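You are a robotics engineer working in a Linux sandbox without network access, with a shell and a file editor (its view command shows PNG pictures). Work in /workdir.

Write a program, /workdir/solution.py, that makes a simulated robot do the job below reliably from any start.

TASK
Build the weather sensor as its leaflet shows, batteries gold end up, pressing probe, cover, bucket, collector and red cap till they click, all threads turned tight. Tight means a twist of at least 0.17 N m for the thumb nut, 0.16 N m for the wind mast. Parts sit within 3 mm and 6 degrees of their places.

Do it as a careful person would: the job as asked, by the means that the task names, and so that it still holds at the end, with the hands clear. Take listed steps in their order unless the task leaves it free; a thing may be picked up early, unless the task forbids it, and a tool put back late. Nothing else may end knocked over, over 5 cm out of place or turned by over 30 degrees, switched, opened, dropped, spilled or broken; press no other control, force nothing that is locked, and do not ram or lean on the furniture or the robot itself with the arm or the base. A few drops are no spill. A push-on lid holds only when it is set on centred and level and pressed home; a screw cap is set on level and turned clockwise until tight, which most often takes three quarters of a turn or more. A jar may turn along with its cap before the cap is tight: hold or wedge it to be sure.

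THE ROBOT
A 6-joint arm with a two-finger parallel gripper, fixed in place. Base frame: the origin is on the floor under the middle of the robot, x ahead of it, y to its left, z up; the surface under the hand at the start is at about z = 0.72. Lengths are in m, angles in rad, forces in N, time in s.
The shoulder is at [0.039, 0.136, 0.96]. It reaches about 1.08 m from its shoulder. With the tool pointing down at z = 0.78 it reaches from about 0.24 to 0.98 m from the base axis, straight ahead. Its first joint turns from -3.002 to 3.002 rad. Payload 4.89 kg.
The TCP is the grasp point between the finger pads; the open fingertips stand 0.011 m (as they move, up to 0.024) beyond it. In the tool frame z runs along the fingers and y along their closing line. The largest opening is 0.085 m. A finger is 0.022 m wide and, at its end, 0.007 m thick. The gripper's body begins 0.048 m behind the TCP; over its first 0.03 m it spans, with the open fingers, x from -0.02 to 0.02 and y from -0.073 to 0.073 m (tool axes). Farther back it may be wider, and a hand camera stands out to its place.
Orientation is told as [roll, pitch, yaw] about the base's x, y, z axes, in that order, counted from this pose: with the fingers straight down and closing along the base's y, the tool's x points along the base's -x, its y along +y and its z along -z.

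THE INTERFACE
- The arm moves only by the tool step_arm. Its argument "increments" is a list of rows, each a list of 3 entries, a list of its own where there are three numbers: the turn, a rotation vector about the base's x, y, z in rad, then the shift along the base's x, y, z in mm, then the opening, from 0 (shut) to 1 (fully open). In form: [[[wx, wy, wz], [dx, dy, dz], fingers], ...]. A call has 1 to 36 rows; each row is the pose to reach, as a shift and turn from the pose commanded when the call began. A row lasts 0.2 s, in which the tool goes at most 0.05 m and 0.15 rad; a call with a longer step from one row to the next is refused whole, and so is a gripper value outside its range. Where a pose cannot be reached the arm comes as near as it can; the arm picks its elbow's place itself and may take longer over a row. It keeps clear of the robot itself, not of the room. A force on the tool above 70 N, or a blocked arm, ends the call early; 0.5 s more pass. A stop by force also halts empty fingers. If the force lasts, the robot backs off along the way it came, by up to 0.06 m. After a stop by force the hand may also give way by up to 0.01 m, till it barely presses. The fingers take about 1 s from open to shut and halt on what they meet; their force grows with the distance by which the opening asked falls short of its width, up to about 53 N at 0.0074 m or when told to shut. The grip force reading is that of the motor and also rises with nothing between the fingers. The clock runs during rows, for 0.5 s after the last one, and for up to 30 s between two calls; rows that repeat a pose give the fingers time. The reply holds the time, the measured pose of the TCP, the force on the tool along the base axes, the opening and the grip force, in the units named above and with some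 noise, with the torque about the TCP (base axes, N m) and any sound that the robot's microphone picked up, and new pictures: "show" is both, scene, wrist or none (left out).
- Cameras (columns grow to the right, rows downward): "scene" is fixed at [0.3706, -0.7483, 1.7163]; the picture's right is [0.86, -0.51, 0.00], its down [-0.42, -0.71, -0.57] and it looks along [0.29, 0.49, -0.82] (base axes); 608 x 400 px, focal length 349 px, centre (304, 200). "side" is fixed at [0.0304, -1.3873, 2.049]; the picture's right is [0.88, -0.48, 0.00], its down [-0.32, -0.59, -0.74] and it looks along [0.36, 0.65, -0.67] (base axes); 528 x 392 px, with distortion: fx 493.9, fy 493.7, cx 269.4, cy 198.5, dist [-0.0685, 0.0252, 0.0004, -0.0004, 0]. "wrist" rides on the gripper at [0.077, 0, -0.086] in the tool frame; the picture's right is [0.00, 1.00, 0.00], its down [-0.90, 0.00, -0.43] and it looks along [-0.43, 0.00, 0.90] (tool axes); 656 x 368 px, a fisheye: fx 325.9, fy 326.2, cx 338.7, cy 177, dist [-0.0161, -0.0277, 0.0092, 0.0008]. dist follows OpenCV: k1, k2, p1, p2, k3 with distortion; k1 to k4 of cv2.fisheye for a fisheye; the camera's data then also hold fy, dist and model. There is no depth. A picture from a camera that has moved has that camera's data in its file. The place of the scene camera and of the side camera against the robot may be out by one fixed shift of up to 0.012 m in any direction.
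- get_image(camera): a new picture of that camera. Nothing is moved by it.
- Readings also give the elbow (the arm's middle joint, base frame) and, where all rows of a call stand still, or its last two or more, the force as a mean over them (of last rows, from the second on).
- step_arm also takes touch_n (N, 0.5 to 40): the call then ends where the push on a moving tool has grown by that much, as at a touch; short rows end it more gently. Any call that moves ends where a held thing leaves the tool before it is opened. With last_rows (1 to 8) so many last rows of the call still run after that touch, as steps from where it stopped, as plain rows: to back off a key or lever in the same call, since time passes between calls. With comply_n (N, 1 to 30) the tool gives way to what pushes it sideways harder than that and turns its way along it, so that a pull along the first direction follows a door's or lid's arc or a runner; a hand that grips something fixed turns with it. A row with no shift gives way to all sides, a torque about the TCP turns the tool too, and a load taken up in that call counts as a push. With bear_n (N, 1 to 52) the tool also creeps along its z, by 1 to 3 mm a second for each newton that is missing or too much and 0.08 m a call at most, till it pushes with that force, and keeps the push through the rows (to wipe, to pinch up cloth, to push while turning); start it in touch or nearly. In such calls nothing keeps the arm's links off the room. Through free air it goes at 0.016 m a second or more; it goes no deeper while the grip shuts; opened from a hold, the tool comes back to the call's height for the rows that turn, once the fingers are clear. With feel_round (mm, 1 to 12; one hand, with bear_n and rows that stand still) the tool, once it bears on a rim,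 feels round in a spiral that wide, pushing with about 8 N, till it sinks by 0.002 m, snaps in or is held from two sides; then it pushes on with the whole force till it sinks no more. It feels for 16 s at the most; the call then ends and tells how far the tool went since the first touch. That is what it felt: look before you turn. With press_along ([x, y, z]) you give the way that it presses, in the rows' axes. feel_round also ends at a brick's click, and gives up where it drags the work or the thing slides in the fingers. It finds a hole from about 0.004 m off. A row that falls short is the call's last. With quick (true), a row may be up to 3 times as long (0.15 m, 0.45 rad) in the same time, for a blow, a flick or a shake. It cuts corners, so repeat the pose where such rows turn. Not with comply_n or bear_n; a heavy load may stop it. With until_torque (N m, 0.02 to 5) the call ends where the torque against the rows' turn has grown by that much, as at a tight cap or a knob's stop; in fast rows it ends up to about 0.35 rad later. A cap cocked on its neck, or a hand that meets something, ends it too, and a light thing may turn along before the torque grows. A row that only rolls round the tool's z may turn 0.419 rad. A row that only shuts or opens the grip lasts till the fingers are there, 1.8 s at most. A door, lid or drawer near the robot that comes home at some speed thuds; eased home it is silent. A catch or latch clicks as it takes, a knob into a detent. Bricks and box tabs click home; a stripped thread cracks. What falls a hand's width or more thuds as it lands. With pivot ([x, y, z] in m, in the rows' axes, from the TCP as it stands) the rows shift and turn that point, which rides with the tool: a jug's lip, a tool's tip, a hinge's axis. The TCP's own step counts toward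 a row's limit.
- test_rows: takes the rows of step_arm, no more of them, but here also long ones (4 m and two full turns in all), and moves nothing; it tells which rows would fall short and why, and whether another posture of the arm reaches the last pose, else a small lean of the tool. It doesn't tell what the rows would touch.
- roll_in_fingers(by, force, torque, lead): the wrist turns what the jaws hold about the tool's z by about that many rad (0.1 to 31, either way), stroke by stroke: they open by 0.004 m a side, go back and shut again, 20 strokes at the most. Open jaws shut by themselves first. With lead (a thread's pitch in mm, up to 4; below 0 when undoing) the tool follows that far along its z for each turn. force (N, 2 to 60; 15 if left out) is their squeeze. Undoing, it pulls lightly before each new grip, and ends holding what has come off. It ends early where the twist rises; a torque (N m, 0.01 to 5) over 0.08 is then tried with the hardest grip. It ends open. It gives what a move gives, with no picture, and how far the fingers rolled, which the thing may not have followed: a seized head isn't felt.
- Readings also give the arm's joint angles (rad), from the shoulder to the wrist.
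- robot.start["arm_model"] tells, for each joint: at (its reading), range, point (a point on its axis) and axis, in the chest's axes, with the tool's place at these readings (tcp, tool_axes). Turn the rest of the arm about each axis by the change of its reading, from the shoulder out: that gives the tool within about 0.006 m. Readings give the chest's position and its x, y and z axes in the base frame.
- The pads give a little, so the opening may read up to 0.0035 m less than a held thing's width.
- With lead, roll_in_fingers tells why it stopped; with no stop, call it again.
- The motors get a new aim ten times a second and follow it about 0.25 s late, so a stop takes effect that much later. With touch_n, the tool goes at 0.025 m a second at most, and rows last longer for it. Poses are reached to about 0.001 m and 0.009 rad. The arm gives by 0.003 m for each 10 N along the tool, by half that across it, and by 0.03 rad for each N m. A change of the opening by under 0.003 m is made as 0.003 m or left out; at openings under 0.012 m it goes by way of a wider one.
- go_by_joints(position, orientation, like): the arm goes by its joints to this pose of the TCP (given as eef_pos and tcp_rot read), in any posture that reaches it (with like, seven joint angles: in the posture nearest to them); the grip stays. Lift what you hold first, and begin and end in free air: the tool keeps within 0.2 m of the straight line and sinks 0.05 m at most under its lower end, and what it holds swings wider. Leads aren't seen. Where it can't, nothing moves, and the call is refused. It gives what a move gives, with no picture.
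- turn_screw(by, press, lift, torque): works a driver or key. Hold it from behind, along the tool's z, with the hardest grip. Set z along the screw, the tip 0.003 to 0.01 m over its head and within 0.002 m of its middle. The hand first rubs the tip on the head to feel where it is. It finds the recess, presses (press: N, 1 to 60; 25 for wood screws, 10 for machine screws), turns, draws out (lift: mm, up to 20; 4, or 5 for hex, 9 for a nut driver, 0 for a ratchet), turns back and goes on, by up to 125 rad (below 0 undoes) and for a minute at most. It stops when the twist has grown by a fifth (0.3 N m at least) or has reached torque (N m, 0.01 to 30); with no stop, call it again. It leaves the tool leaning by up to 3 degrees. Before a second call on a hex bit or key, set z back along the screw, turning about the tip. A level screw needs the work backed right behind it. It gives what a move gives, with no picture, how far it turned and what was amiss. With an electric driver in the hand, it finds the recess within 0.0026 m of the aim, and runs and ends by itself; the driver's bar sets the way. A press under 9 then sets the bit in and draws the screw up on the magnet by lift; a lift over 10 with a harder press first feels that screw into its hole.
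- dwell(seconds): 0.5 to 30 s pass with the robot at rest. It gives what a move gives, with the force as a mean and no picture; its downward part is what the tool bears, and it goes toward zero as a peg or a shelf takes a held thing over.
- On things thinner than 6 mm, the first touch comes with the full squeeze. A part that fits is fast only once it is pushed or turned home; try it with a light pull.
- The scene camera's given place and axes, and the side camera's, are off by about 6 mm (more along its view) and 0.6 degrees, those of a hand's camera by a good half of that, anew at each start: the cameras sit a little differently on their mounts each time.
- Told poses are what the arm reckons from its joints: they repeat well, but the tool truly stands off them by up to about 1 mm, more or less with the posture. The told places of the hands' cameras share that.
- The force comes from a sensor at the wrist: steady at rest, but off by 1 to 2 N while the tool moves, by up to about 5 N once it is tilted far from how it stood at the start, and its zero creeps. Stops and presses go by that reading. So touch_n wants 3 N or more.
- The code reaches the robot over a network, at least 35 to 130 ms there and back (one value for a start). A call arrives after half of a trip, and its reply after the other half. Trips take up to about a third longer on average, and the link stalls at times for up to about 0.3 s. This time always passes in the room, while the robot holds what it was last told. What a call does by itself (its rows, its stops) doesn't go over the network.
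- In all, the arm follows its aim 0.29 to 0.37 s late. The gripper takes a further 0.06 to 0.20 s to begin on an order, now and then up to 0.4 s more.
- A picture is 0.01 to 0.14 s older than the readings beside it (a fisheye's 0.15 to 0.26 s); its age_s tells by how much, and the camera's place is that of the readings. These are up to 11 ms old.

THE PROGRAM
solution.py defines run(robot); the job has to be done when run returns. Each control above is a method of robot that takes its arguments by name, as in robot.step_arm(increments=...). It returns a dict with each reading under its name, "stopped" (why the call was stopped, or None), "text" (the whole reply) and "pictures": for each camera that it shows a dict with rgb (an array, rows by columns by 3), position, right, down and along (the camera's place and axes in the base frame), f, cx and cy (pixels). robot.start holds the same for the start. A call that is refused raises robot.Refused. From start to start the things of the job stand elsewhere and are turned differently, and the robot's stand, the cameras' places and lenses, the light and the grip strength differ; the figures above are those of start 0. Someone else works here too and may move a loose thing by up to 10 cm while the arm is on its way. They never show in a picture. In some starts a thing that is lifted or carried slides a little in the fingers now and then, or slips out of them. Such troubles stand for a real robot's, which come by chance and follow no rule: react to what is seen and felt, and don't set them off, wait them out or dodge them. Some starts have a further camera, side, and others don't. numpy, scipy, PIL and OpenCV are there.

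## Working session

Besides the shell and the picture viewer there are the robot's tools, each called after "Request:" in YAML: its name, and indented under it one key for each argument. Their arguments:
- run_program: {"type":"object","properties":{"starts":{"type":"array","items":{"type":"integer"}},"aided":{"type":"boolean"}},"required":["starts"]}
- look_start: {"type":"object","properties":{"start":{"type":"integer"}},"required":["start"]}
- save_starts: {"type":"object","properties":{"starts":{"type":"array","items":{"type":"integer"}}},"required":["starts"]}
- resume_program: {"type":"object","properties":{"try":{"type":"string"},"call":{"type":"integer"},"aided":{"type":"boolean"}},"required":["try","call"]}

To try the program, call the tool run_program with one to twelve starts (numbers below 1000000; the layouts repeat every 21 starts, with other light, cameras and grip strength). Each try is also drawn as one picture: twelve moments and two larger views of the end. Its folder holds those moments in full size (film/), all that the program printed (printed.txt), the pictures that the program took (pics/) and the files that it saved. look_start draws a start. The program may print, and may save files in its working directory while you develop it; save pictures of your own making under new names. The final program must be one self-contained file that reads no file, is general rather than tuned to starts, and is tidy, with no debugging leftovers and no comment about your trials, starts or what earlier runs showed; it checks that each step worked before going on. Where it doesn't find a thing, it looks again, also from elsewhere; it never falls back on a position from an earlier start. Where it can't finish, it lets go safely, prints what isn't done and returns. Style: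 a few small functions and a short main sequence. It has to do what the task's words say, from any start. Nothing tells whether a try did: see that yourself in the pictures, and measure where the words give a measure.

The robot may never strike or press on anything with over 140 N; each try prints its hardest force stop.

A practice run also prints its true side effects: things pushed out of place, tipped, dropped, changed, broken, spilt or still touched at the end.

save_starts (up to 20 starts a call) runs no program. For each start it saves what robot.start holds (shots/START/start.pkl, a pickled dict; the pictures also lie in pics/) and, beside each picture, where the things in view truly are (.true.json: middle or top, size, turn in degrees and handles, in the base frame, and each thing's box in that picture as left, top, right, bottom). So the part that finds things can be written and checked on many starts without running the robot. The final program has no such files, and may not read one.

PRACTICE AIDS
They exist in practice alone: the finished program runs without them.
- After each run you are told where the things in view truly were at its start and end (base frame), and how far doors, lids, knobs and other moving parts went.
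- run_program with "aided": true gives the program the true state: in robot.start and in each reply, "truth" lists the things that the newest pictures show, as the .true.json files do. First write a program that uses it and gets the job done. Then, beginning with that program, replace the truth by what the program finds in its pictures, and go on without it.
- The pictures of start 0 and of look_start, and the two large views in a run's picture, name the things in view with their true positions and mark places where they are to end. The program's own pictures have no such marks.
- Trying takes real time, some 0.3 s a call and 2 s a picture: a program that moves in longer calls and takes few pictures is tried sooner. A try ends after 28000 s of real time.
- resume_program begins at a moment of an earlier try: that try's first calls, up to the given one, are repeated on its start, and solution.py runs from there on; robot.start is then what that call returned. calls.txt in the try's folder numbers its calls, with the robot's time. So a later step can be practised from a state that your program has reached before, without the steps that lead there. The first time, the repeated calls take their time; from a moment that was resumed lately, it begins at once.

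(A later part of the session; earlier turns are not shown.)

```bash
cd /workdir; ls; wc -l src/*; ls runs | tail -15; tail -30 runs/019_start10/trace.txt
```

```text
build.sh
cam.py
dev
old
pics
runs
shots
solution.py
src
start0
survey.py
v
  180 src/a_geometry.py
  130 src/b_shapes.py
  111 src/c_arm.py
  154 src/d_camera.py
  199 src/e_find.py
  352 src/f_plan.py
  120 src/g_look.py
  120 src/h_handle.py
  260 src/i_build.py
 1626 total
018_start17
018_start18
018_start19
018_start2
018_start7
019_start1
019_start10
019_start12
019_start13
019_start14
019_start15
019_start16
019_start17
019_start3
019_start7
    part = complete(cell, steps)
  File "solution.py", line 1604, in complete
    return recover(cell, steps) if attempt else mount(cell, steps[0])
                                                ~~~~~^^^^^^^^^^^^^^^^
  File "solution.py", line 1681, in wrapped
    r=f(*a,**k)
  File "solution.py", line 1681, in wrapped
    r=f(*a,**k)
  File "solution.py", line 1548, in mount
    twist = fetch(cell, thing(step.kind, step.seat(cell)))
  File "solution.py", line 1359, in fetch
    part = relocate(cell, part, *plan)
  File "solution.py", line 1326, in relocate
    return inspect(cell, set_down(cell, placed))
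  File "solution.py", line 1239, in inspect
    merit, seen = max((survey.verify(lead, others) for lead in leads),
                  ~~~^^^^^^^^^^^^^^^^^^^^^^^^^^^^^^^^^^^^^^^^^^^^^^^^^
                      key=lambda match: match[0] + (part.kind == 'cover') * hollowness(views, match[1], others))
                      ^^^^^^^^^^^^^^^^^^^^^^^^^^^^^^^^^^^^^^^^^^^^^^^^^^^^^^^^^^^^^^^^^^^^^^^^^^^^^^^^^^^^^^^^^^
  File "solution.py", line 1240, in <lambda>
    key=lambda match: match[0] + (part.kind == 'cover') * hollowness(views, match[1], others))
                                                          ~~~~~~~~~~^^^^^^^^^^^^^^^^^^^^^^^^^
  File "solution.py", line 1681, in wrapped
    r=f(*a,**k)
  File "solution.py", line 679, in hollowness
    _, pixels, normals = silhouette(view, body.corners[1])
                                          ~~~~~~~~~~~~^^^
IndexError: list index out of range

== end  at call 682 real 2177s cpu 191s rss 411
```

```bash
cd /workdir; cat src/a_geometry.py src/b_shapes.py
```

```text
"""Builds the weather sensor of the leaflet.

Every thing is modelled as a few convex pieces. The models serve to find the things in the wrist
camera's pictures, to measure their poses from their outlines, and to keep the arm clear of them.
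"""
from contextlib import suppress
from functools import cache, cached_property, partial
from itertools import groupby, islice, product
from typing import NamedTuple

import cv2
import numpy as np
from scipy.sparse.csgraph import dijkstra
from scipy.spatial import ConvexHull
from scipy.spatial.transform import Rotation

MM, DEG = 1e-3, np.pi / 180
X, Y, Z = np.eye(3)


class Trouble(Exception):
    """A step that did not work out."""


# ---------------------------------------------------------------- poses (4 x 4 matrices, metres)

def shift(*offset):
    pose = np.eye(4)
    pose[:3, 3] = np.ravel(offset)
    return pose


def turn(rotvec):
    pose = np.eye(4)
    pose[:3, :3] = cv2.Rodrigues(np.asarray(rotvec, float))[0]
    return pose


def inverse(pose):
    return np.linalg.inv(pose)


def carry(pose, points):
    return points @ pose[:3, :3].T + pose[:3, 3]


def nudge(pose, step):
    """The pose shifted by step[:3] and turned about its own origin by step[3:], in base axes."""
    moved = turn(step[3:]) @ pose
    moved[:3, 3] = pose[:3, 3] + step[:3]
    return moved


def gap(start, end):
    """The step that nudges start to end."""
    rotvec = Rotation.from_matrix(end[:3, :3] @ start[:3, :3].T).as_rotvec()
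    return np.r_[end[:3, 3] - start[:3, 3], rotvec]


def length(vectors):
    return np.linalg.norm(vectors, axis=-1)


def unit(vectors):
    return vectors / (length(vectors)[..., None] + 1e-12)


def angle_between(a, b):
    return np.arccos(np.clip(a @ b, -1, 1))


def plumb(axis):
    """The least turn that makes a direction point up."""
    return turn(unit(np.cross(axis, Z) + 1e-9 * X) * angle_between(axis, Z))


def depth_within(corners, spots):
    """How far spots of the plane lie within the convex hull of some corners (below 0: outside)."""
    hull = cv2.convexHull(np.float32(corners))
    return np.array([cv2.pointPolygonTest(hull, spot, True) for spot in spots.tolist()])


def raised(pose, height):
    return shift(0, 0, height) @ pose


def backed(tool, distance):
    return tool @ shift(0, 0, -distance)


# ---------------------------------------------------------------- solids

class Piece:
    """A convex solid of one colour, given by its corners in mm."""

    def __init__(self, colour, *corners):
        self.colour = colour
        self.points = np.vstack(corners) * MM
        hull = ConvexHull(self.points)
        self.planes, self.volume = np.unique(hull.equations.round(7), axis=0), hull.volume
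        self.middle = (self.points.min(0) + self.points.max(0)) / 2
        self.radius = length(self.points - self.middle).max()

    def entry(self, origin, rays):
        """How far each ray goes till it enters the piece (inf where it misses)."""
        depth = np.full(len(rays), np.inf)
        to = self.middle - origin
        near = np.flatnonzero(to @ to - np.maximum(rays @ to, 0) ** 2 < self.radius ** 2)
        if len(near):
            slope = rays[near] @ self.planes[:, :3].T + 1e-12
            cross = -(self.planes @ np.r_[origin, 1]) / slope
            enter = np.where(slope < 0, cross, 0).max(1)
            leave = np.where(slope > 0, cross, np.inf).min(1)
            depth[near] = np.where(enter < leave, enter, np.inf)
        return depth


class Body:
    """A shape (a list of pieces) at a pose."""

    def __init__(self, kind, pieces, pose):
        self.kind, self.pieces, self.pose = kind, pieces, pose

    def at(self, pose):
        return Body(self.kind, self.pieces, pose)

    @cached_property
    def corners(self):
        return [carry(self.pose, piece.points) for piece in self.pieces]

    @cached_property
    def points(self):
        return np.vstack(self.corners)

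    @cached_property
    def middle(self):
        return carry(self.pose, np.mean([piece.middle for piece in self.pieces], axis=0))

    @cached_property
    def core(self):
        """The lowest and highest coordinates of the biggest piece that has a colour of its own."""
        return self.bounds[np.argmax([piece.volume * (piece.colour != 'mixed') for piece in self.pieces])]

    @property
    def upright(self):
        return self.pose[2, 2] > 0.998

    @cached_property
    def solids(self):
        back = inverse(self.pose)
        return [(corners, piece.planes @ back) for corners, piece in zip(self.corners, self.pieces)]

    @cached_property
    def bounds(self):
        return np.array([(corners.min(0), corners.max(0)) for corners in self.corners])


def first_hit(origin, rays, bodies):
    """For each ray the number of the first piece on its way, among all pieces (-1 for none)."""
    depth, number, count = np.full(len(rays), np.inf), np.full(len(rays), -1), 0
    for body in bodies:
        start, along = carry(inverse(body.pose), origin), rays @ body.pose[:3, :3]
        for piece in body.pieces:
            entry = piece.entry(start, along)
            closer = entry < depth
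            depth[closer], number[closer] = entry[closer], count
            count += 1
    return number


def clearance(these, those, enough=0.02):
    """A lower bound of the distance between two groups of bodies, up to what is enough."""
    def beyond(a, b):
        return ((a[0] @ b[1][:, :3].T).min(0) + b[1][:, 3]).max()

    a, b = (np.vstack([body.bounds for body in group]) for group in (these, those))
    apart = np.maximum(a[:, None, 0] - b[None, :, 1], b[None, :, 0] - a[:, None, 1]).max(2)
    a, b = ([solid for body in group for solid in body.solids] for group in (these, those))
    return min([enough] + [max(apart[i, j], beyond(a[i], b[j]), beyond(b[j], a[i]))
                           for i, j in np.argwhere(apart < enough)])


# ---------------------------------------------------------------- shapes (mm, upright, foot at 0)

def oval(a, b, z, at=(0, 0), power=2.0, corners=40):
    angle = np.arange(corners) * 2 * np.pi / corners
    c, s = np.cos(angle), np.sin(angle)
    return np.c_[at[0] + a * np.sign(c) * abs(c) ** (2 / power),
                 at[1] + b * np.sign(s) * abs(s) ** (2 / power), np.full(corners, z)]


def lathe(*profile, at=(0, 0), corners=32):
    """Corners of a round solid through (radius, height) pairs."""
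    return np.vstack([oval(r, r, z, at, corners=corners) for r, z in profile])


def hole(radius, z, at=(0, 0), colour='hole'):
    """The mouth of a hole in a top face."""
    return Piece(colour, lathe((radius, z), (radius, z + 0.05), at=at, corners=24))


def both(value):
    return -value, value


def box(xs, ys, zs):
    return np.array(list(product(xs, ys, zs)), float)


def slab(x, y, zs, rounding):
    """Corners of a box with rounded edges."""
    core = box(both(x - rounding), both(y - rounding), (zs[0] + rounding, zs[1] - rounding))
    outward = np.sign(core - core.mean(0))[:, None] * unit(box((0, 1), (0, 1), (0, 1))[1:])
    return (core[:, None] + rounding * outward).reshape(-1, 3)


def dish(top):
    return Piece('white', oval(48, 28.1, 0, power=2.77), oval(48, 28.1, 6.7, power=2.77),
                 oval(43.7, 23.8, top, power=2.77))


def wall_sector(number):
    rings = lathe((41, 67), (43, 67), (41, 85.3), (42.9, 85.3), corners=56).reshape(4, 56, 3)
    return Piece('white', *np.roll(rings, -4 * number, axis=1)[:, :5])


def rotor_arm(angle):
    cup = lathe(*[(14.8 * np.cos(a), 14.8 * np.sin(a)) for a in (0, .4, .8, 1.2, 1.5)], corners=16)
    cup = carry(shift(50, 2.7, 17.3) @ turn(90 * DEG * X), cup)
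    return [Piece('black', carry(turn(angle * Z), corners))
            for corners in (box((0, 37), both(1.6), (15.7, 18.9)), cup)]


SHAPES = {
    'bracket': [Piece('grey', slab(195.1, 55.1, (1.7, 14.6), 3.8)),
                Piece('white', slab(190, 48, (6.6, 39.8), 4.2)),
                Piece('grey', lathe((11.9, 40), (11.9, 48), at=(-135, 0))),
                Piece('grey', box((-48, -22), both(32.9), (40, 65.4))),
                *[hole(7.7, 65.4, (-35, y)) for y in (-21, 0, 21)],
                Piece('grey', lathe((39.2, 40), (39.2, 45), (36.8, 48.8), at=(134.8, 0))),
                hole(33, 48.8, (134.8, 0), 'mixed'),
                Piece('mixed', lathe((5, 40), (5, 57), at=(37, 0))),
                *[Piece('mixed', lathe((3, 40), (3, 142), at=(x, 0))) for x in (-169, -101)]],
    'probe': [Piece('yellow', lathe((6.6, 0), (7.9, 1.7), (7.9, 34.2))),
              Piece('bronze', lathe((6.6, 34.2), (6.6, 52.4), (4.8, 54.4)))],
    'plate': [dish(11.3), hole(13.2, 11.3), hole(13.2, -0.05),
              *[Piece('white', lathe((6.5, 11.3), (6.5, 14.8), at=(x, 0))) for x in both(34)],
              *[hole(3.6, z, (x, 0)) for x in both(34) for z in (14.8, -0.05)]],
    'roof': [dish(13.7), Piece('navy', box(both(17.8), both(14.8), (13.7, 13.8))),
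             *[hole(3.6, z, (x, 0)) for x in both(34) for z in (13.7, -0.05)]],
    'nut': [Piece('black', lathe((8, 0), (12.3, 3.1), (12.3, 15.2))), hole(3.1, 15.2), hole(3.1, -0.05)],
    'battery': [Piece('green', lathe((6, 0), (7, 1.8), (7, 36.4))),
                Piece('yellow', lathe((7.1, 36.4), (7.1, 47.9))), hole(7.1, 47.9, colour='grey')],
    'cover': [Piece('grey', slab(36.7, 16.8, (0, 56.2), 2)), Piece('hole', box(both(34), both(14), (-0.05, 0)))],
    'bucket': [Piece('blue', box(both(26), both(11), (0, 8))), Piece('blue', box(both(1), both(11), (8, 26))),
               *[Piece('blue', box(both(26), ys, (8, 15.1)), box([0], ys, [27.1])) for ys in ((-11, -9), (9, 11))]],
    'collector': [Piece('white', lathe((43.1, 0), (43, 67.4), corners=56)), *map(wall_sector, range(14))],
    'guard': [Piece('black', lathe((38.8, 0), (38.8, 2.2))), Piece('black', lathe((7, 2.2), (7, 27)))],
    'mast': [Piece('grey', lathe((15, 0), (15, 21.8), (11, 28.5))),
             Piece('grey', lathe((11, 28.5), (11, 130))),
             Piece('mixed', lathe((5.5, 130), (5.5, 157))), Piece('mixed', lathe((3, 157), (3, 209)))],
    'vane': [Piece('black', lathe((10.9, 0), (10.9, 25.4))), hole(6.2, 25.4),
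             Piece('black', box((-34.5, 42), both(2), (9, 15.8))),
             Piece('yellow', carry(shift(0, 0, 12.4) @ turn(90 * DEG * Y),
                                   lathe((6.6, -34.5), (6.6, -52.4), (0.5, -68.5)))),
             Piece('red', box([42], both(1.5), (9.4, 15.4)), box((56, 83.6), both(1.5), (0.7, 24.1)))],
    'rotor': [Piece('black', lathe((10.6, 0), (10.6, 43.6))), hole(3.6, 43.6),
              *[piece for third in range(3) for piece in rotor_arm(120 * DEG * third)]],
    'cap': [Piece('red', lathe((8.8, 0), (8.8, 13), (3.9, 18.2)))],
    'block': [Piece('mixed', box(both(60), both(16.5), (0, 18))), *[hole(8, 18, (x, 0)) for x in (-43, 0, 43)]],
    'leaflet': [Piece('white', box(both(210), (0, 1), [0]), box(both(210), (150, 151), [285])),
                Piece('white', box(both(210), (3, 150), (0, 5)))],
    'table': [Piece('wood', box(both(2000), both(2000), (-50, 0)))],
    'stand': [Piece('black', box((-140, 165), (-225, 145), (0, 805))),
              Piece('black', lathe((45, 805), (45, 1600), at=(-95, -180), corners=12))],
}


# The turn in degrees after which a part looks the same again; round parts are tried every 15.
PERIODS = dict(plate=180, roof=180, cover=180, bucket=180, block=180, rotor=120, vane=360, bracket=360, leaflet=360)


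def thing(kind, pose=np.eye(4)):
    return Body(kind, SHAPES[kind], pose)


def tip(width):
    """How far the fingertips stand beyond the TCP at an opening."""
    return np.interp(width / MM, [25, 40, 56, 70, 85], [24, 22.6, 19.7, 16.2, 11.1]) * MM


@cache
def hand_shape(width):
    """The gripper in the tool frame at an opening in mm: fingers, links, body and camera."""
    def ys(side, inner, outer):
        return side * (width / 2 + inner), side * (width / 2 + outer)

    end = tip(width * MM) / MM
    return [*[Piece('hand', box(both(11), ys(side, 0, 7), [end]),
                    box(both(11), ys(side, 0, 14), (end - 16, end - 40))) for side in both(1)],
            *[Piece('hand', box(both(20), ys(side, 2, 31), (end - 58, end - 43)),
                    box(both(20), (side * 5, side * (63 + width / 8)), (-97, -70))) for side in both(1)],
            Piece('hand', box(both(20), both(38), (-80, -48))),
            Piece('hand', lathe((42, -295), (42, -110), (38, -78), corners=16)),
            Piece('hand', box((-62, 0), both(20), (-125, -78))),
            Piece('hand', box((64, 96), both(16), (-116, -88)), box([40], both(10), (-150, -120)))]


def hand(tool, width, pieces=slice(None)):
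    return Body('hand', hand_shape(round(width / MM))[pieces], tool)
```

```bash
cd /workdir; cat src/c_arm.py src/d_camera.py src/e_find.py
```

```text
# ---------------------------------------------------------------- the arm

SHOULDER = np.array([0.06, 0, 0.96])
UPPER, FORE, SIDE, WRIST, FLANGE = 0.425, 0.392, 0.134, 0.1, 0.242
JOINT_LIMITS = np.array([(-2.6, -1.2, 0.14, 0.9, 0.4, -2.93), (2.6, 1.9, 2.75, 4.2, 2.7, 2.93)])
DOWN = np.diag([-1.0, 1, -1, 1])
FULL_OPENING = 0.0853
ROW = np.array([0.045, 0.135])
LINKS = [[Piece('arm', carry(turn(90 * DEG * X), lathe((65, -205), (65, -70), corners=12)),
                lathe((58, 0), (58, 480), at=(0, 138), corners=12))],
         [Piece('arm', lathe((60, -55), (45, 430), at=(0, 7), corners=12)),
          Piece('arm', carry(shift(0, 0, 392) @ turn(-90 * DEG * X), lathe((45, -60), (45, 130), corners=12)))],
         [Piece('arm', carry(shift(0, 134, 0) @ turn(90 * DEG * Y), lathe((45, -60), (45, 100), corners=12)))]]


def frames(joints):
    """The poses of upper arm, forearm, wrist and tool."""
    upper = shift(SHOULDER) @ turn(joints[0] * Z) @ turn(joints[1] * Y)
    fore = upper @ shift(0, 0, UPPER) @ turn(joints[2] * Y)
    wrist = fore @ shift(0, 0, FORE) @ turn(-joints[3] * Y)
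    flange = wrist @ shift(WRIST, SIDE, 0) @ turn((np.pi / 2 - joints[4]) * X) @ turn(-joints[5] * Z)
    return upper, fore, wrist, flange @ DOWN @ shift(0, 0, FLANGE)


def joints_for(tool):
    """The joint angles that put the tool at a pose with the elbow up, or None."""
    x, y, z = backed(tool, FLANGE)[:3, 3] - SHOULDER
    if np.hypot(x, y) < 1.5 * SIDE:
        return None
    swing = np.arctan2(y, x) - np.arcsin(SIDE / np.hypot(x, y))
    r = turn(-swing * Z) @ tool @ DOWN
    pitch, lean, roll = np.arctan2(r[0, 2], r[2, 2]), np.arccos(np.clip(-r[1, 2], -1, 1)), np.arctan2(r[1, 0], r[1, 1])
    out, up = np.sqrt(x * x + y * y - SIDE ** 2) - WRIST * np.cos(pitch), z + WRIST * np.sin(pitch)
    elbow = np.arccos(np.clip((out ** 2 + up ** 2 - UPPER ** 2 - FORE ** 2) / (2 * UPPER * FORE), -1, 1))
    lift = np.arctan2(out, up) - np.arctan2(FORE * np.sin(elbow), UPPER + FORE * np.cos(elbow))
    joints = np.array([swing, lift, elbow, lift + elbow - pitch, lean, -roll])
    return joints if np.all((JOINT_LIMITS[0] < joints) & (joints < JOINT_LIMITS[1])) else None


def sweep(start, end):
    """Joint angles from start to end, so close together that each makes one row."""
    count = 1
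    while True:
        way = np.linspace(start, end, count + 1)
        tools = [frames(joints)[3] for joints in way]
        longest = max((length(gap(a, b).reshape(2, 3)) / ROW).max() for a, b in zip(tools, tools[1:]))
        if longest <= 1:
            return list(way[1:])
        count = int(count * longest) + 1


def paced(poses, pace):
    """Poses along a chain of poses, so far apart that each makes a row of pace metres at most."""
    steps = [gap(a, b) for a, b in zip(poses, poses[1:])]
    rows = np.r_[0, np.cumsum([(length(step.reshape(2, 3)) / (pace, ROW[1])).max() + 1e-6 for step in steps])]
    places = np.interp(np.linspace(0, rows[-1], int(rows[-1]) + 2)[1:-1], rows, range(len(poses)))
    return [nudge(poses[int(place)], steps[int(place)] * (place % 1)) for place in places] + [poses[-1]]


class Arm:
    """Moves the robot and keeps track of the pose that it was last told."""

    def __init__(self, robot):
        self.robot, self.reading = robot, robot.start
        self.aim, self.asked, self.clicked = self.pose, FULL_OPENING, False

    @property
    def pose(self):
        pose = shift(self.reading['eef_pos'])
        pose[:3, :3] = Rotation.from_euler('xyz', self.reading['tcp_rot']).as_matrix()
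        return pose @ DOWN

    @property
    def joints(self):
        return np.delete(self.reading['joint angles'], 2)

    @property
    def width(self):
        return self.reading['opening']

    def note(self, reading):
        """Takes in the reply to a call that leaves the aim where the tool is."""
        self.reading = reading
        self.aim = self.pose
        return reading['text']

    def follow(self, poses, width=None, **options):
        """Runs through the poses, a row each. Returns why it stopped early, or None."""
        self.asked = self.asked if width is None else width
        fingers = float(np.clip(self.asked / FULL_OPENING, 0, 1))
        while poses:
            steps = [gap(self.aim, pose) for pose in poses[:36]]
            count = next((i for i, step in enumerate(steps) if length(step[3:]) > 2.9), len(steps))
            rows = [[step[3:].tolist(), (step[:3] / MM).tolist(), fingers] for step in steps[:count]]
            self.reading = self.robot.step_arm(increments=rows, **options)
            self.aim, poses = poses[count - 1], poses[count:]
            self.clicked |= 'snap' in self.reading['text']
            if self.reading['stopped'] or 'out of reach' in self.reading['text']:
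                self.note(self.reading)
                return self.reading['stopped'] or 'out of reach'
        if length(gap(self.aim, self.pose)[:3]) > 2.5 * MM and length(self.reading['wrist_force']) < 4:
            self.note(self.reading)
        return None

    def line(self, goal, pace=ROW[0], **options):
        return self.follow(paced([self.aim, goal], pace), **options)

    def grip(self, width):
        return self.follow([self.aim] * 2, width)


# ---------------------------------------------------------------- measuring by outlines

PALETTE = dict(wood=(128, 90, 56), white=(200, 192, 177), grey=(100, 100, 97), black=(37, 35, 32),
               green=(42, 72, 36), yellow=(190, 150, 42), red=(130, 42, 30), blue=(48, 92, 135),
               navy=(41, 45, 64), hole=(20, 18, 16), mixed=(140, 114, 84), shade=(58, 42, 28),
               bronze=(96, 78, 50))
CONTRAST = np.array([[0.2, 0.2, 0.2], [0.7, -0.7, 0], [0, 0.7, -0.7]], np.float32)
ON_TABLE = np.array([20 * MM, 20 * MM, 0, 0, 0, 20 * DEG])
PROPPED = np.array([10 * MM] * 3 + [15 * DEG] * 3)
CAUGHT = np.array([2 * MM, 2 * MM, 6 * MM, 3 * DEG, 3 * DEG, 10 * DEG])
IN_FINGERS = np.array([3 * MM, 1 * MM, 2 * MM, 0.3 * DEG, 4 * DEG, 4 * DEG])
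MOUNTING = np.array([3 * MM] * 3 + [0.4 * DEG] * 3)


def camera_pose(picture):
    pose = shift(picture['position'])
    pose[:3, :3] = Rotation.from_matrix(np.c_[picture['right'], picture['down'], picture['along']]).as_matrix()
    return pose


class View:
    """A picture of the wrist camera, with the hand that hides a part of it."""

    mount = None  # The camera's pose in the tool frame, the same for all views.

    def __init__(self, reading, tool):
        self.picture = picture = reading['pictures']['wrist']
        self.focal, self.centre = np.array([picture['f'], picture['fy']]), np.array([picture['cx'], picture['cy']])
        self.tool = tool
        self.hand = hand(tool, reading['opening'], slice(5))
        self.contrast = picture['rgb'].astype(np.float32) @ CONTRAST.T

    @property
    def pose(self):
        return self.tool @ View.mount

    def bend(self, angle):
        return np.polyval([*self.picture['dist'][::-1], 1], angle * angle)

    def pixels(self, points, pose=None):
        local = carry(inverse(self.pose if pose is None else pose), points)
        off_axis = np.hypot(local[..., 0], local[..., 1]) + 1e-12
        angle = np.minimum(np.arctan2(off_axis, local[..., 2]), 1.4)
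        return local[..., :2] * (angle * self.bend(angle) / off_axis)[..., None] * self.focal + self.centre

    def rays(self, pixels):
        flat = (pixels - self.centre) / self.focal
        angle = length(flat)
        for _ in range(5):
            angle = length(flat) / self.bend(angle)
        return np.c_[unit(flat) * np.sin(angle)[:, None], np.cos(angle)] @ self.pose[:3, :3].T

    def shows(self, pixels):
        size = np.array(self.contrast.shape[1::-1])
        return np.all((pixels > 4) & (pixels < size - 5), -1) & (length((pixels - self.centre) / self.focal) < 0.9)

    def pieces_at(self, pixels, bodies):
        """The number and the colour of the piece that each pixel should show."""
        bodies = [*bodies, self.hand]
        number = first_hit(self.pose[:3, 3], self.rays(pixels), bodies)
        return number, np.array([piece.colour for body in bodies for piece in body.pieces] + ['wood'])[number]

    def patch(self, body):
        """Pixels spread over the box around a body, and how many of the picture's each stands for."""
        spots = self.pixels(body.points)
        stride = 1 + int(np.ptp(spots, axis=0).max() / 40)
        (left, top), (right, bottom) = np.int32([spots.min(0), spots.max(0) + 1])
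        pixels = np.mgrid[left:right:stride, top:bottom:stride].reshape(2, -1).T
        return pixels[self.shows(pixels)], stride ** 2


def silhouette(view, corners):
    """Points on the outline of a convex piece, their pixels, and the outward normals there."""
    sight = corners - view.pose[:3, 3]
    along = unit(sight.mean(0))
    across = unit(np.cross(along, [0.3, 0.5, 0.8]))
    flat = sight @ np.c_[across, np.cross(along, across)] / (sight @ along)[:, None]
    ring = cv2.convexHull((1000 * flat).astype(np.float32), returnPoints=False).ravel()
    ring = np.r_[ring, ring[0]]
    walked = np.r_[0, np.cumsum(length(np.diff(unit(sight[ring]), axis=0)))] * view.focal[0]
    stops = np.arange(1.0, walked[-1], 2.5)
    points, ahead = (np.transpose([np.interp(stops + extra, walked, axis) for axis in corners[ring].T])
                     for extra in (0, 0.01))
    pixels = view.pixels(points)
    return points, pixels, unit(view.pixels(ahead) - pixels)[:, ::-1] * (1, -1)


def outline(view, body, others):
    """The visible outline of a body: points, pixels, normals and the step in colour across it."""
    parts = [silhouette(view, corners) for corners in body.corners]
    own = np.concatenate([np.full(len(part[0]), number) for number, part in enumerate(parts)])
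    points, pixels, normals = (np.vstack(column) for column in zip(*parts))
    (number, inside), (_, outside), (_, beyond) = (
        view.pieces_at(pixels + out * normals, [body, *others]) for out in (-0.4, 0.4, 2.5))
    keep = ((number == own) & (inside != outside) & (outside == beyond) & (inside != 'mixed')
            & (outside != 'hand') & view.shows(pixels))
    step = np.array([np.subtract(PALETTE[a], PALETTE[b]) for a, b in zip(inside[keep], outside[keep])])
    return points[keep], pixels[keep], normals[keep], unit(step.reshape(-1, 3) @ CONTRAST.T)


def edge_offsets(view, pixels, normals, steps, reach):
    """How far along each normal the picture has its edge (nan where it has none)."""
    way = np.arange(-reach - 2, reach + 2.01, 0.5)
    at = (pixels[:, None] + way[:, None] * normals[:, None]).astype(np.float32)
    profile = np.einsum('nsc,nc->ns', cv2.remap(view.contrast, at, None, cv2.INTER_LINEAR), steps)
    drop, way = profile[:, :-5] + profile[:, 1:-4] - profile[:, 4:-1] - profile[:, 5:], way[:-5] + 1.25
    best = np.argmax((drop * np.exp(-0.5 * (way / reach) ** 2))[:, 1:-1], 1) + 1
    before, peak, after = (drop[np.arange(len(best)), best + k] for k in (-1, 0, 1))
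    offset = way[best] + 0.25 * (after - before) / np.maximum(2 * peak - before - after, 1e-6)
    return np.where(peak >= np.maximum(np.maximum(before, after), 8), offset, np.nan)


def fit(body, views, others, play=ON_TABLE, frame=None, reaches=(10, 7, 4, 2, 2), mounting=0 * MOUNTING):
    """Moves a body till its outline lies on the pictures' edges; returns it and the share that does.

    play is how far it may be off along and about the axes of frame; mounting the same for the camera.
    """
    frame = shift(body.middle) if frame is None else frame
    spread, first, mount = np.r_[play, mounting], body.pose, View.mount
    free, state = np.flatnonzero(spread), np.zeros(12)

    def placed(state):
        steps = (state * spread).reshape(2, 6)
        return frame @ nudge(np.eye(4), steps[0]) @ inverse(frame) @ first, mount @ nudge(np.eye(4), steps[1])

    def misses(state):
        pose, camera = placed(state)
        return np.concatenate([np.sum((view.pixels(carry(pose, points), view.tool @ camera) - edges) * normals, 1)
                               for view, points, edges, normals in found])

    for reach in reaches:
        found = []
        for view in views:
            points, pixels, normals, steps = outline(view, body, others)
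            if len(points):
                edges = pixels + edge_offsets(view, pixels, normals, steps, reach)[:, None] * normals
                found.append((view, carry(inverse(placed(state)[0]), points), edges, normals))
        if not found:
            return body, 0.0
        miss = misses(state)
        seen = np.isfinite(miss)
        slopes = np.array([(misses(state + 1e-3 * np.eye(12)[i]) - miss)[seen] / 1e-3 for i in free])
        change = np.zeros(len(free))
        for _ in range(8):
            weights = 1 / (1 + ((miss[seen] + change @ slopes) / (0.25 * reach)) ** 2) ** 2
            change = -np.linalg.solve((slopes * weights) @ slopes.T + np.eye(len(free)),
                                      (slopes * weights) @ miss[seen] + state[free])
        state[free] += change
        pose, View.mount = placed(state)
        spin = 0 if body.kind in PERIODS else gap(pose, first)[3:] @ pose[:3, 2]
        body = body.at(pose @ turn(spin * Z))
    return body, np.sum(abs(misses(state)) < 1) / (len(miss) + 10)


# ---------------------------------------------------------------- finding things on the table

ALIKE = dict(hole='black', bronze='mixed')
HUES = [colour for colour in PALETTE if colour not in ALIKE]
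HUE_OF = {colour: ALIKE.get(colour, colour) for colour in PALETTE}
SHADED = {('white', 'grey'): 0.7, ('grey', 'black'): 0.4, ('green', 'black'): 0.2, ('black', 'shade'): 0.7,
          ('mixed', 'grey'): 1.0, ('mixed', 'white'): 0.5, ('wood', 'shade'): 0.4, ('wood', 'mixed'): 0.3}
SURE, LIKELY = 0.95, 0.3
CELL = 3 * MM
GRID = np.stack(np.meshgrid(np.arange(-0.2, 1.35, CELL), np.arange(-1.1, 1.1, CELL)), -1)

# The ways that a part can lie besides upright, as turns in degrees about its x and y.
SIDE_REST, UPSIDE_DOWN = (0, 90), (180, 0)
RESTS = dict(probe=[SIDE_REST], plate=[UPSIDE_DOWN], roof=[UPSIDE_DOWN], nut=[SIDE_REST, UPSIDE_DOWN],
             battery=[SIDE_REST], cover=[(90, 0), SIDE_REST, UPSIDE_DOWN], bucket=[(90, 0)],
             collector=[SIDE_REST], mast=[(0, 91.8)], rotor=[UPSIDE_DOWN], cap=[SIDE_REST])


def tones(rgb):
    """Red against green, green against blue, and brightness, all as logarithms."""
    return np.log(np.float32(rgb) + 8) @ np.float32([[1, 0, 1 / 3], [-1, 1, 1 / 3], [0, -1, 1 / 3]])


def colour_shares(views):
    """How likely each pixel of each view shows each hue. The table's wood sets the white balance."""
    pictures = [tones(cv2.GaussianBlur(view.picture['rgb'], (3, 3), 0)) for view in views]
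    samples = np.reshape([picture[::4, ::4] for picture in pictures], (-1, 3))
    samples = samples[samples[:, 2] > np.median(samples[:, 2]) - 0.6]
    warmth = samples[:, :2].sum(1)
    wood = np.median(samples[warmth > np.percentile(warmth, 88)], 0)
    for _ in range(3):
        wood = np.median(samples[length((samples - wood)[:, :2]) < 0.15], 0)
    hues = tones([PALETTE[hue] for hue in HUES]) - tones(PALETTE['wood'])
    shading = np.float32([[SHADED.get((hue, seen), hue == seen) for hue in HUES] for seen in HUES])
    for picture in pictures:
        picture -= wood
        wooden = np.float32(length(picture[..., :2]) < 0.15)
        light, weight = (cv2.blur(layer, (91, 91)) for layer in (picture[..., 2] * wooden, wooden))
        picture[..., 2] -= light / (weight + 0.02)
        likely = (1 + (((picture[:, :, None] - hues) / np.float32([0.12, 0.15, 0.3])) ** 2).sum(-1) / 4) ** -4
        yield likely / likely.sum(-1, keepdims=True) @ shading


def clear_sight(view):
    """The pixels of a view that the hand leaves free."""
    height, width = view.contrast.shape[:2]
    pixels = np.stack(np.meshgrid(np.arange(width), np.arange(height)), -1)[2::4, 2::4]
    free = view.shows(pixels) & (view.pieces_at(pixels.reshape(-1, 2), [])[0] < 0).reshape(pixels.shape[:2])
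    return cv2.resize(cv2.erode(np.float32(free), None), (width, height))


def laid(body, spot, level):
    """A body moved so that it rests on the table with its middle over a spot."""
    return body.at(shift(*spot - body.middle[:2], level - body.points[:, 2].min()) @ body.pose)


def attitudes(models, level):
    """Things in every way that they may lie around the base's axis, each with its rest and its heading."""
    for model in models:
        for rest in [(0, 0), *RESTS.get(model.kind, [])]:
            period = PERIODS.get(model.kind, 1) if rest in ((0, 0), UPSIDE_DOWN) else 360
            for yaw in range(0, period, 5 if np.ptp(model.points, axis=0).max() > 0.15 else 15):
                body = model.at(turn(yaw * DEG * Z) @ turn(np.r_[rest, 0] * DEG))
                yield ((model.kind, rest), yaw), laid(body, np.zeros(2), level)


def templates(body):
    """The height at which a body is best told by its colours, and a filter for each patch of one hue."""
    low, high = body.core[:, 2]
    half = int(abs(body.points[:, :2]).max() / CELL) + 5
    drawing = np.zeros((2 * half + 1, 2 * half + 1), np.uint8)
    for piece, corners in zip(body.pieces, body.corners):
        hue = HUE_OF[piece.colour]
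        if hue != 'mixed' and corners[:, 2].min() < (high + low) / 2 + 8 * MM and corners[:, 2].max() > low:
            hull = cv2.convexHull(np.int32(16 * (corners[:, :2] / CELL + half)))
            cv2.fillConvexPoly(drawing, hull, 1 + HUES.index(hue), shift=4)
    inside = np.uint8(drawing > 0)
    ring = cv2.dilate(inside, None, iterations=3) - cv2.dilate(inside, None)
    filters = []
    for hue in range(len(HUES)):
        count, labels = cv2.connectedComponents(np.uint8(drawing == 1 + hue))
        filters += [(hue, patch / patch.sum() - 0.6 * ring / ring.sum())
                    for label in range(1, count) if (patch := labels == label).sum() > 0.19 * inside.sum()]
    return (low + high) / 2, filters


def varied(peaks, labels):
    """The numbers of the best attitudes: a few of each rest, and at most two of about the same heading."""
    chosen = []
    for number in np.argsort(-peaks)[:np.sum(peaks > 0.6 * peaks.max())]:
        rest, yaw = labels[number]
        turns = [abs((labels[i][1] - yaw + 180) % 360 - 180) for i in chosen if labels[i][0] == rest]
        if len(turns) < 6 and sum(degrees < 40 for degrees in turns) < 2:
            chosen.append(number)
    return chosen


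def hollowness(views, body, others):
    """How sharply the light falls off inside the rim of the cover's open end: 0 to 1, or 0.5 if that is hidden."""
    falls = []
    for view in views:
        _, pixels, normals = silhouette(view, body.corners[1])
        inner, outer = (np.int32(pixels + out * normals + 0.5) for out in (-4, 2.5))
        seen = np.all([(view.pieces_at(spots, [body, *others])[0] == number) & view.shows(spots)
                       for spots, number in ((inner, 1), (outer, 0))], axis=0)
        if seen.mean() > 0.5 and cv2.contourArea(np.float32(pixels)) > 1500:
            inside, rim = (view.contrast[spots[seen, 1], spots[seen, 0], 0] for spots in (inner, outer))
            falls.append(np.percentile(1 - inside / (rim + 1), 80))
    return max(falls, default=0.5)


class Survey:
    """Views of the table from several sides, laid over each other."""

    def __init__(self, views, level, edge=None):
        self.views, self.level, self.layers = views, level, {}
        self.shares = [np.uint8(255 * np.dstack([shares, np.ones_like(shares[..., 0])]) * clear_sight(view)[..., None])
                       for view, shares in zip(views, colour_shares(views))]
        self.edge = self.table_edge() if edge is None else edge

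    def layer(self, height):
        """For each hue, the share (of 255) of the views that show it at each spot of a level plane."""
        step = round((height - self.level) / (6 * MM))
        if step not in self.layers:
            points = np.dstack([GRID, np.full(GRID.shape[:2], self.level + step * 6 * MM)])
            total = 0
            for view, shares in zip(self.views, self.shares):
                weight = np.float32(np.sum((points - view.pose[:3, 3]) ** 2, -1, keepdims=True) ** -2)
                total += weight * cv2.remap(shares, np.float32(view.pixels(points)), None, cv2.INTER_LINEAR)
            self.layers[step] = np.moveaxis(np.uint8(255 * total[..., :-1] / (total[..., -1:] + 255)), -1, 0).copy()
        return self.layers[step]

    def table_edge(self):
        wood = cv2.morphologyEx(np.uint8(self.layer(self.level)[0] > 150), cv2.MORPH_OPEN, np.ones((9, 9)))
        _, labels, stats, _ = cv2.connectedComponentsWithStats(wood)
        areas = stats[1:, cv2.CC_STAT_AREA]
        large = np.isin(labels, 1 + np.flatnonzero(areas > 0.15 * areas.max()))
        return cv2.convexHull(np.float32(GRID[large]))[:, 0]

    def best_views(self, body, others):
        """The views that show most of a body's outline."""
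        near = sorted(self.views, key=lambda view: length(view.pose[:3, 3] - body.middle))[:12]
        near = [view for view in near if view.shows(view.pixels(body.points)).any()]
        return sorted(near, key=lambda view: -len(outline(view, body, others)[0]))[:5]

    def agreement(self, body, others):
        """How much better the colours in the views are explained with a body than without it."""
        gain, count = 0, 20
        for view, shares in zip(self.views, self.shares):
            if view.shows(view.pixels(body.points)).any():
                pixels, weight = view.patch(body)
                (number, colours), (_, without) = (view.pieces_at(pixels, group) for group in ([body, *others], others))
                own = (number >= 0) & (number < len(body.pieces))
                seen = shares[pixels[own, 1], pixels[own, 0], :-1] / 255 * weight
                for sign, names in ((1, colours[own]), (-1, without[own])):
                    gain += sign * np.sum(seen * (np.array([HUE_OF.get(name, name) for name in names])[:, None] == HUES))
                count += own.sum() * weight
        return gain / count

    def matches(self, models, count, known):
        """The likeliest things like the models besides the known ones, as (merit, body), the best first."""
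        labels, bodies = zip(*attitudes(models, self.level))
        free = 1 - cv2.dilate(covered([corners for body in known for corners in body.corners]), None, iterations=3)
        scores = np.empty((len(bodies), *free.shape), np.float16)
        for score, (height, filters) in zip(scores, map(templates, bodies)):
            score[:] = np.min([cv2.filter2D(self.layer(height)[hue] * free / 255, -1, kernel)
                               for hue, kernel in filters], 0)
        best = scores.max(0) * cv2.erode(covered([self.edge]), None, iterations=3)
        found, sure = [], []
        while len(sure) < count and len(found) < count + 5 and best.max() > 0.05:
            near = (length(GRID - GRID.reshape(-1, 2)[best.argmax()]) < 0.03) & (best > 0)
            peaks, spots = scores[:, near].max(1), GRID[near][scores[:, near].argmax(1)]
            leads = [laid(bodies[i], spots[i], self.level) for i in varied(peaks, labels)]
            found.append(max((self.verify(lead, known + sure) for lead in leads), key=lambda match: match[0]))
            sure = [body for merit, body in found if merit > SURE]
            best *= 1 - cv2.dilate(covered([found[-1][1].points, leads[0].points]), None, iterations=3)
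        return sorted(found, key=lambda match: -match[0])

    def settle(self, body, known, play=ON_TABLE):
        """Fits a body to the views; returns its merit and the fitted body."""
        others = [other for other in known if clearance([body], [other], 0.15) < 0.15]
        body, share = fit(body, self.best_views(body, others), others, play, reaches=(7, 4, 2))
        return share + self.agreement(body, others), body

    def verify(self, body, known):
        """Settles a loose body. It has little merit where it overlaps others or is off the table."""
        merit, body = self.settle(body, known)
        overlaps = bool(known) and clearance([body], known) < -5 * MM
        return merit - overlaps - (depth_within(self.edge, body.middle[None, :2])[0] < 0), body


def covered(groups):
    """The spots of the grid that lie under the convex hull of any group of corners."""
    mask = np.zeros(GRID.shape[:2], np.float32)
    for corners in groups:
        cv2.fillConvexPoly(mask, cv2.convexHull(np.int32(np.rint((corners[:, :2] - GRID[0, 0]) / CELL))), 1)
    return mask
```

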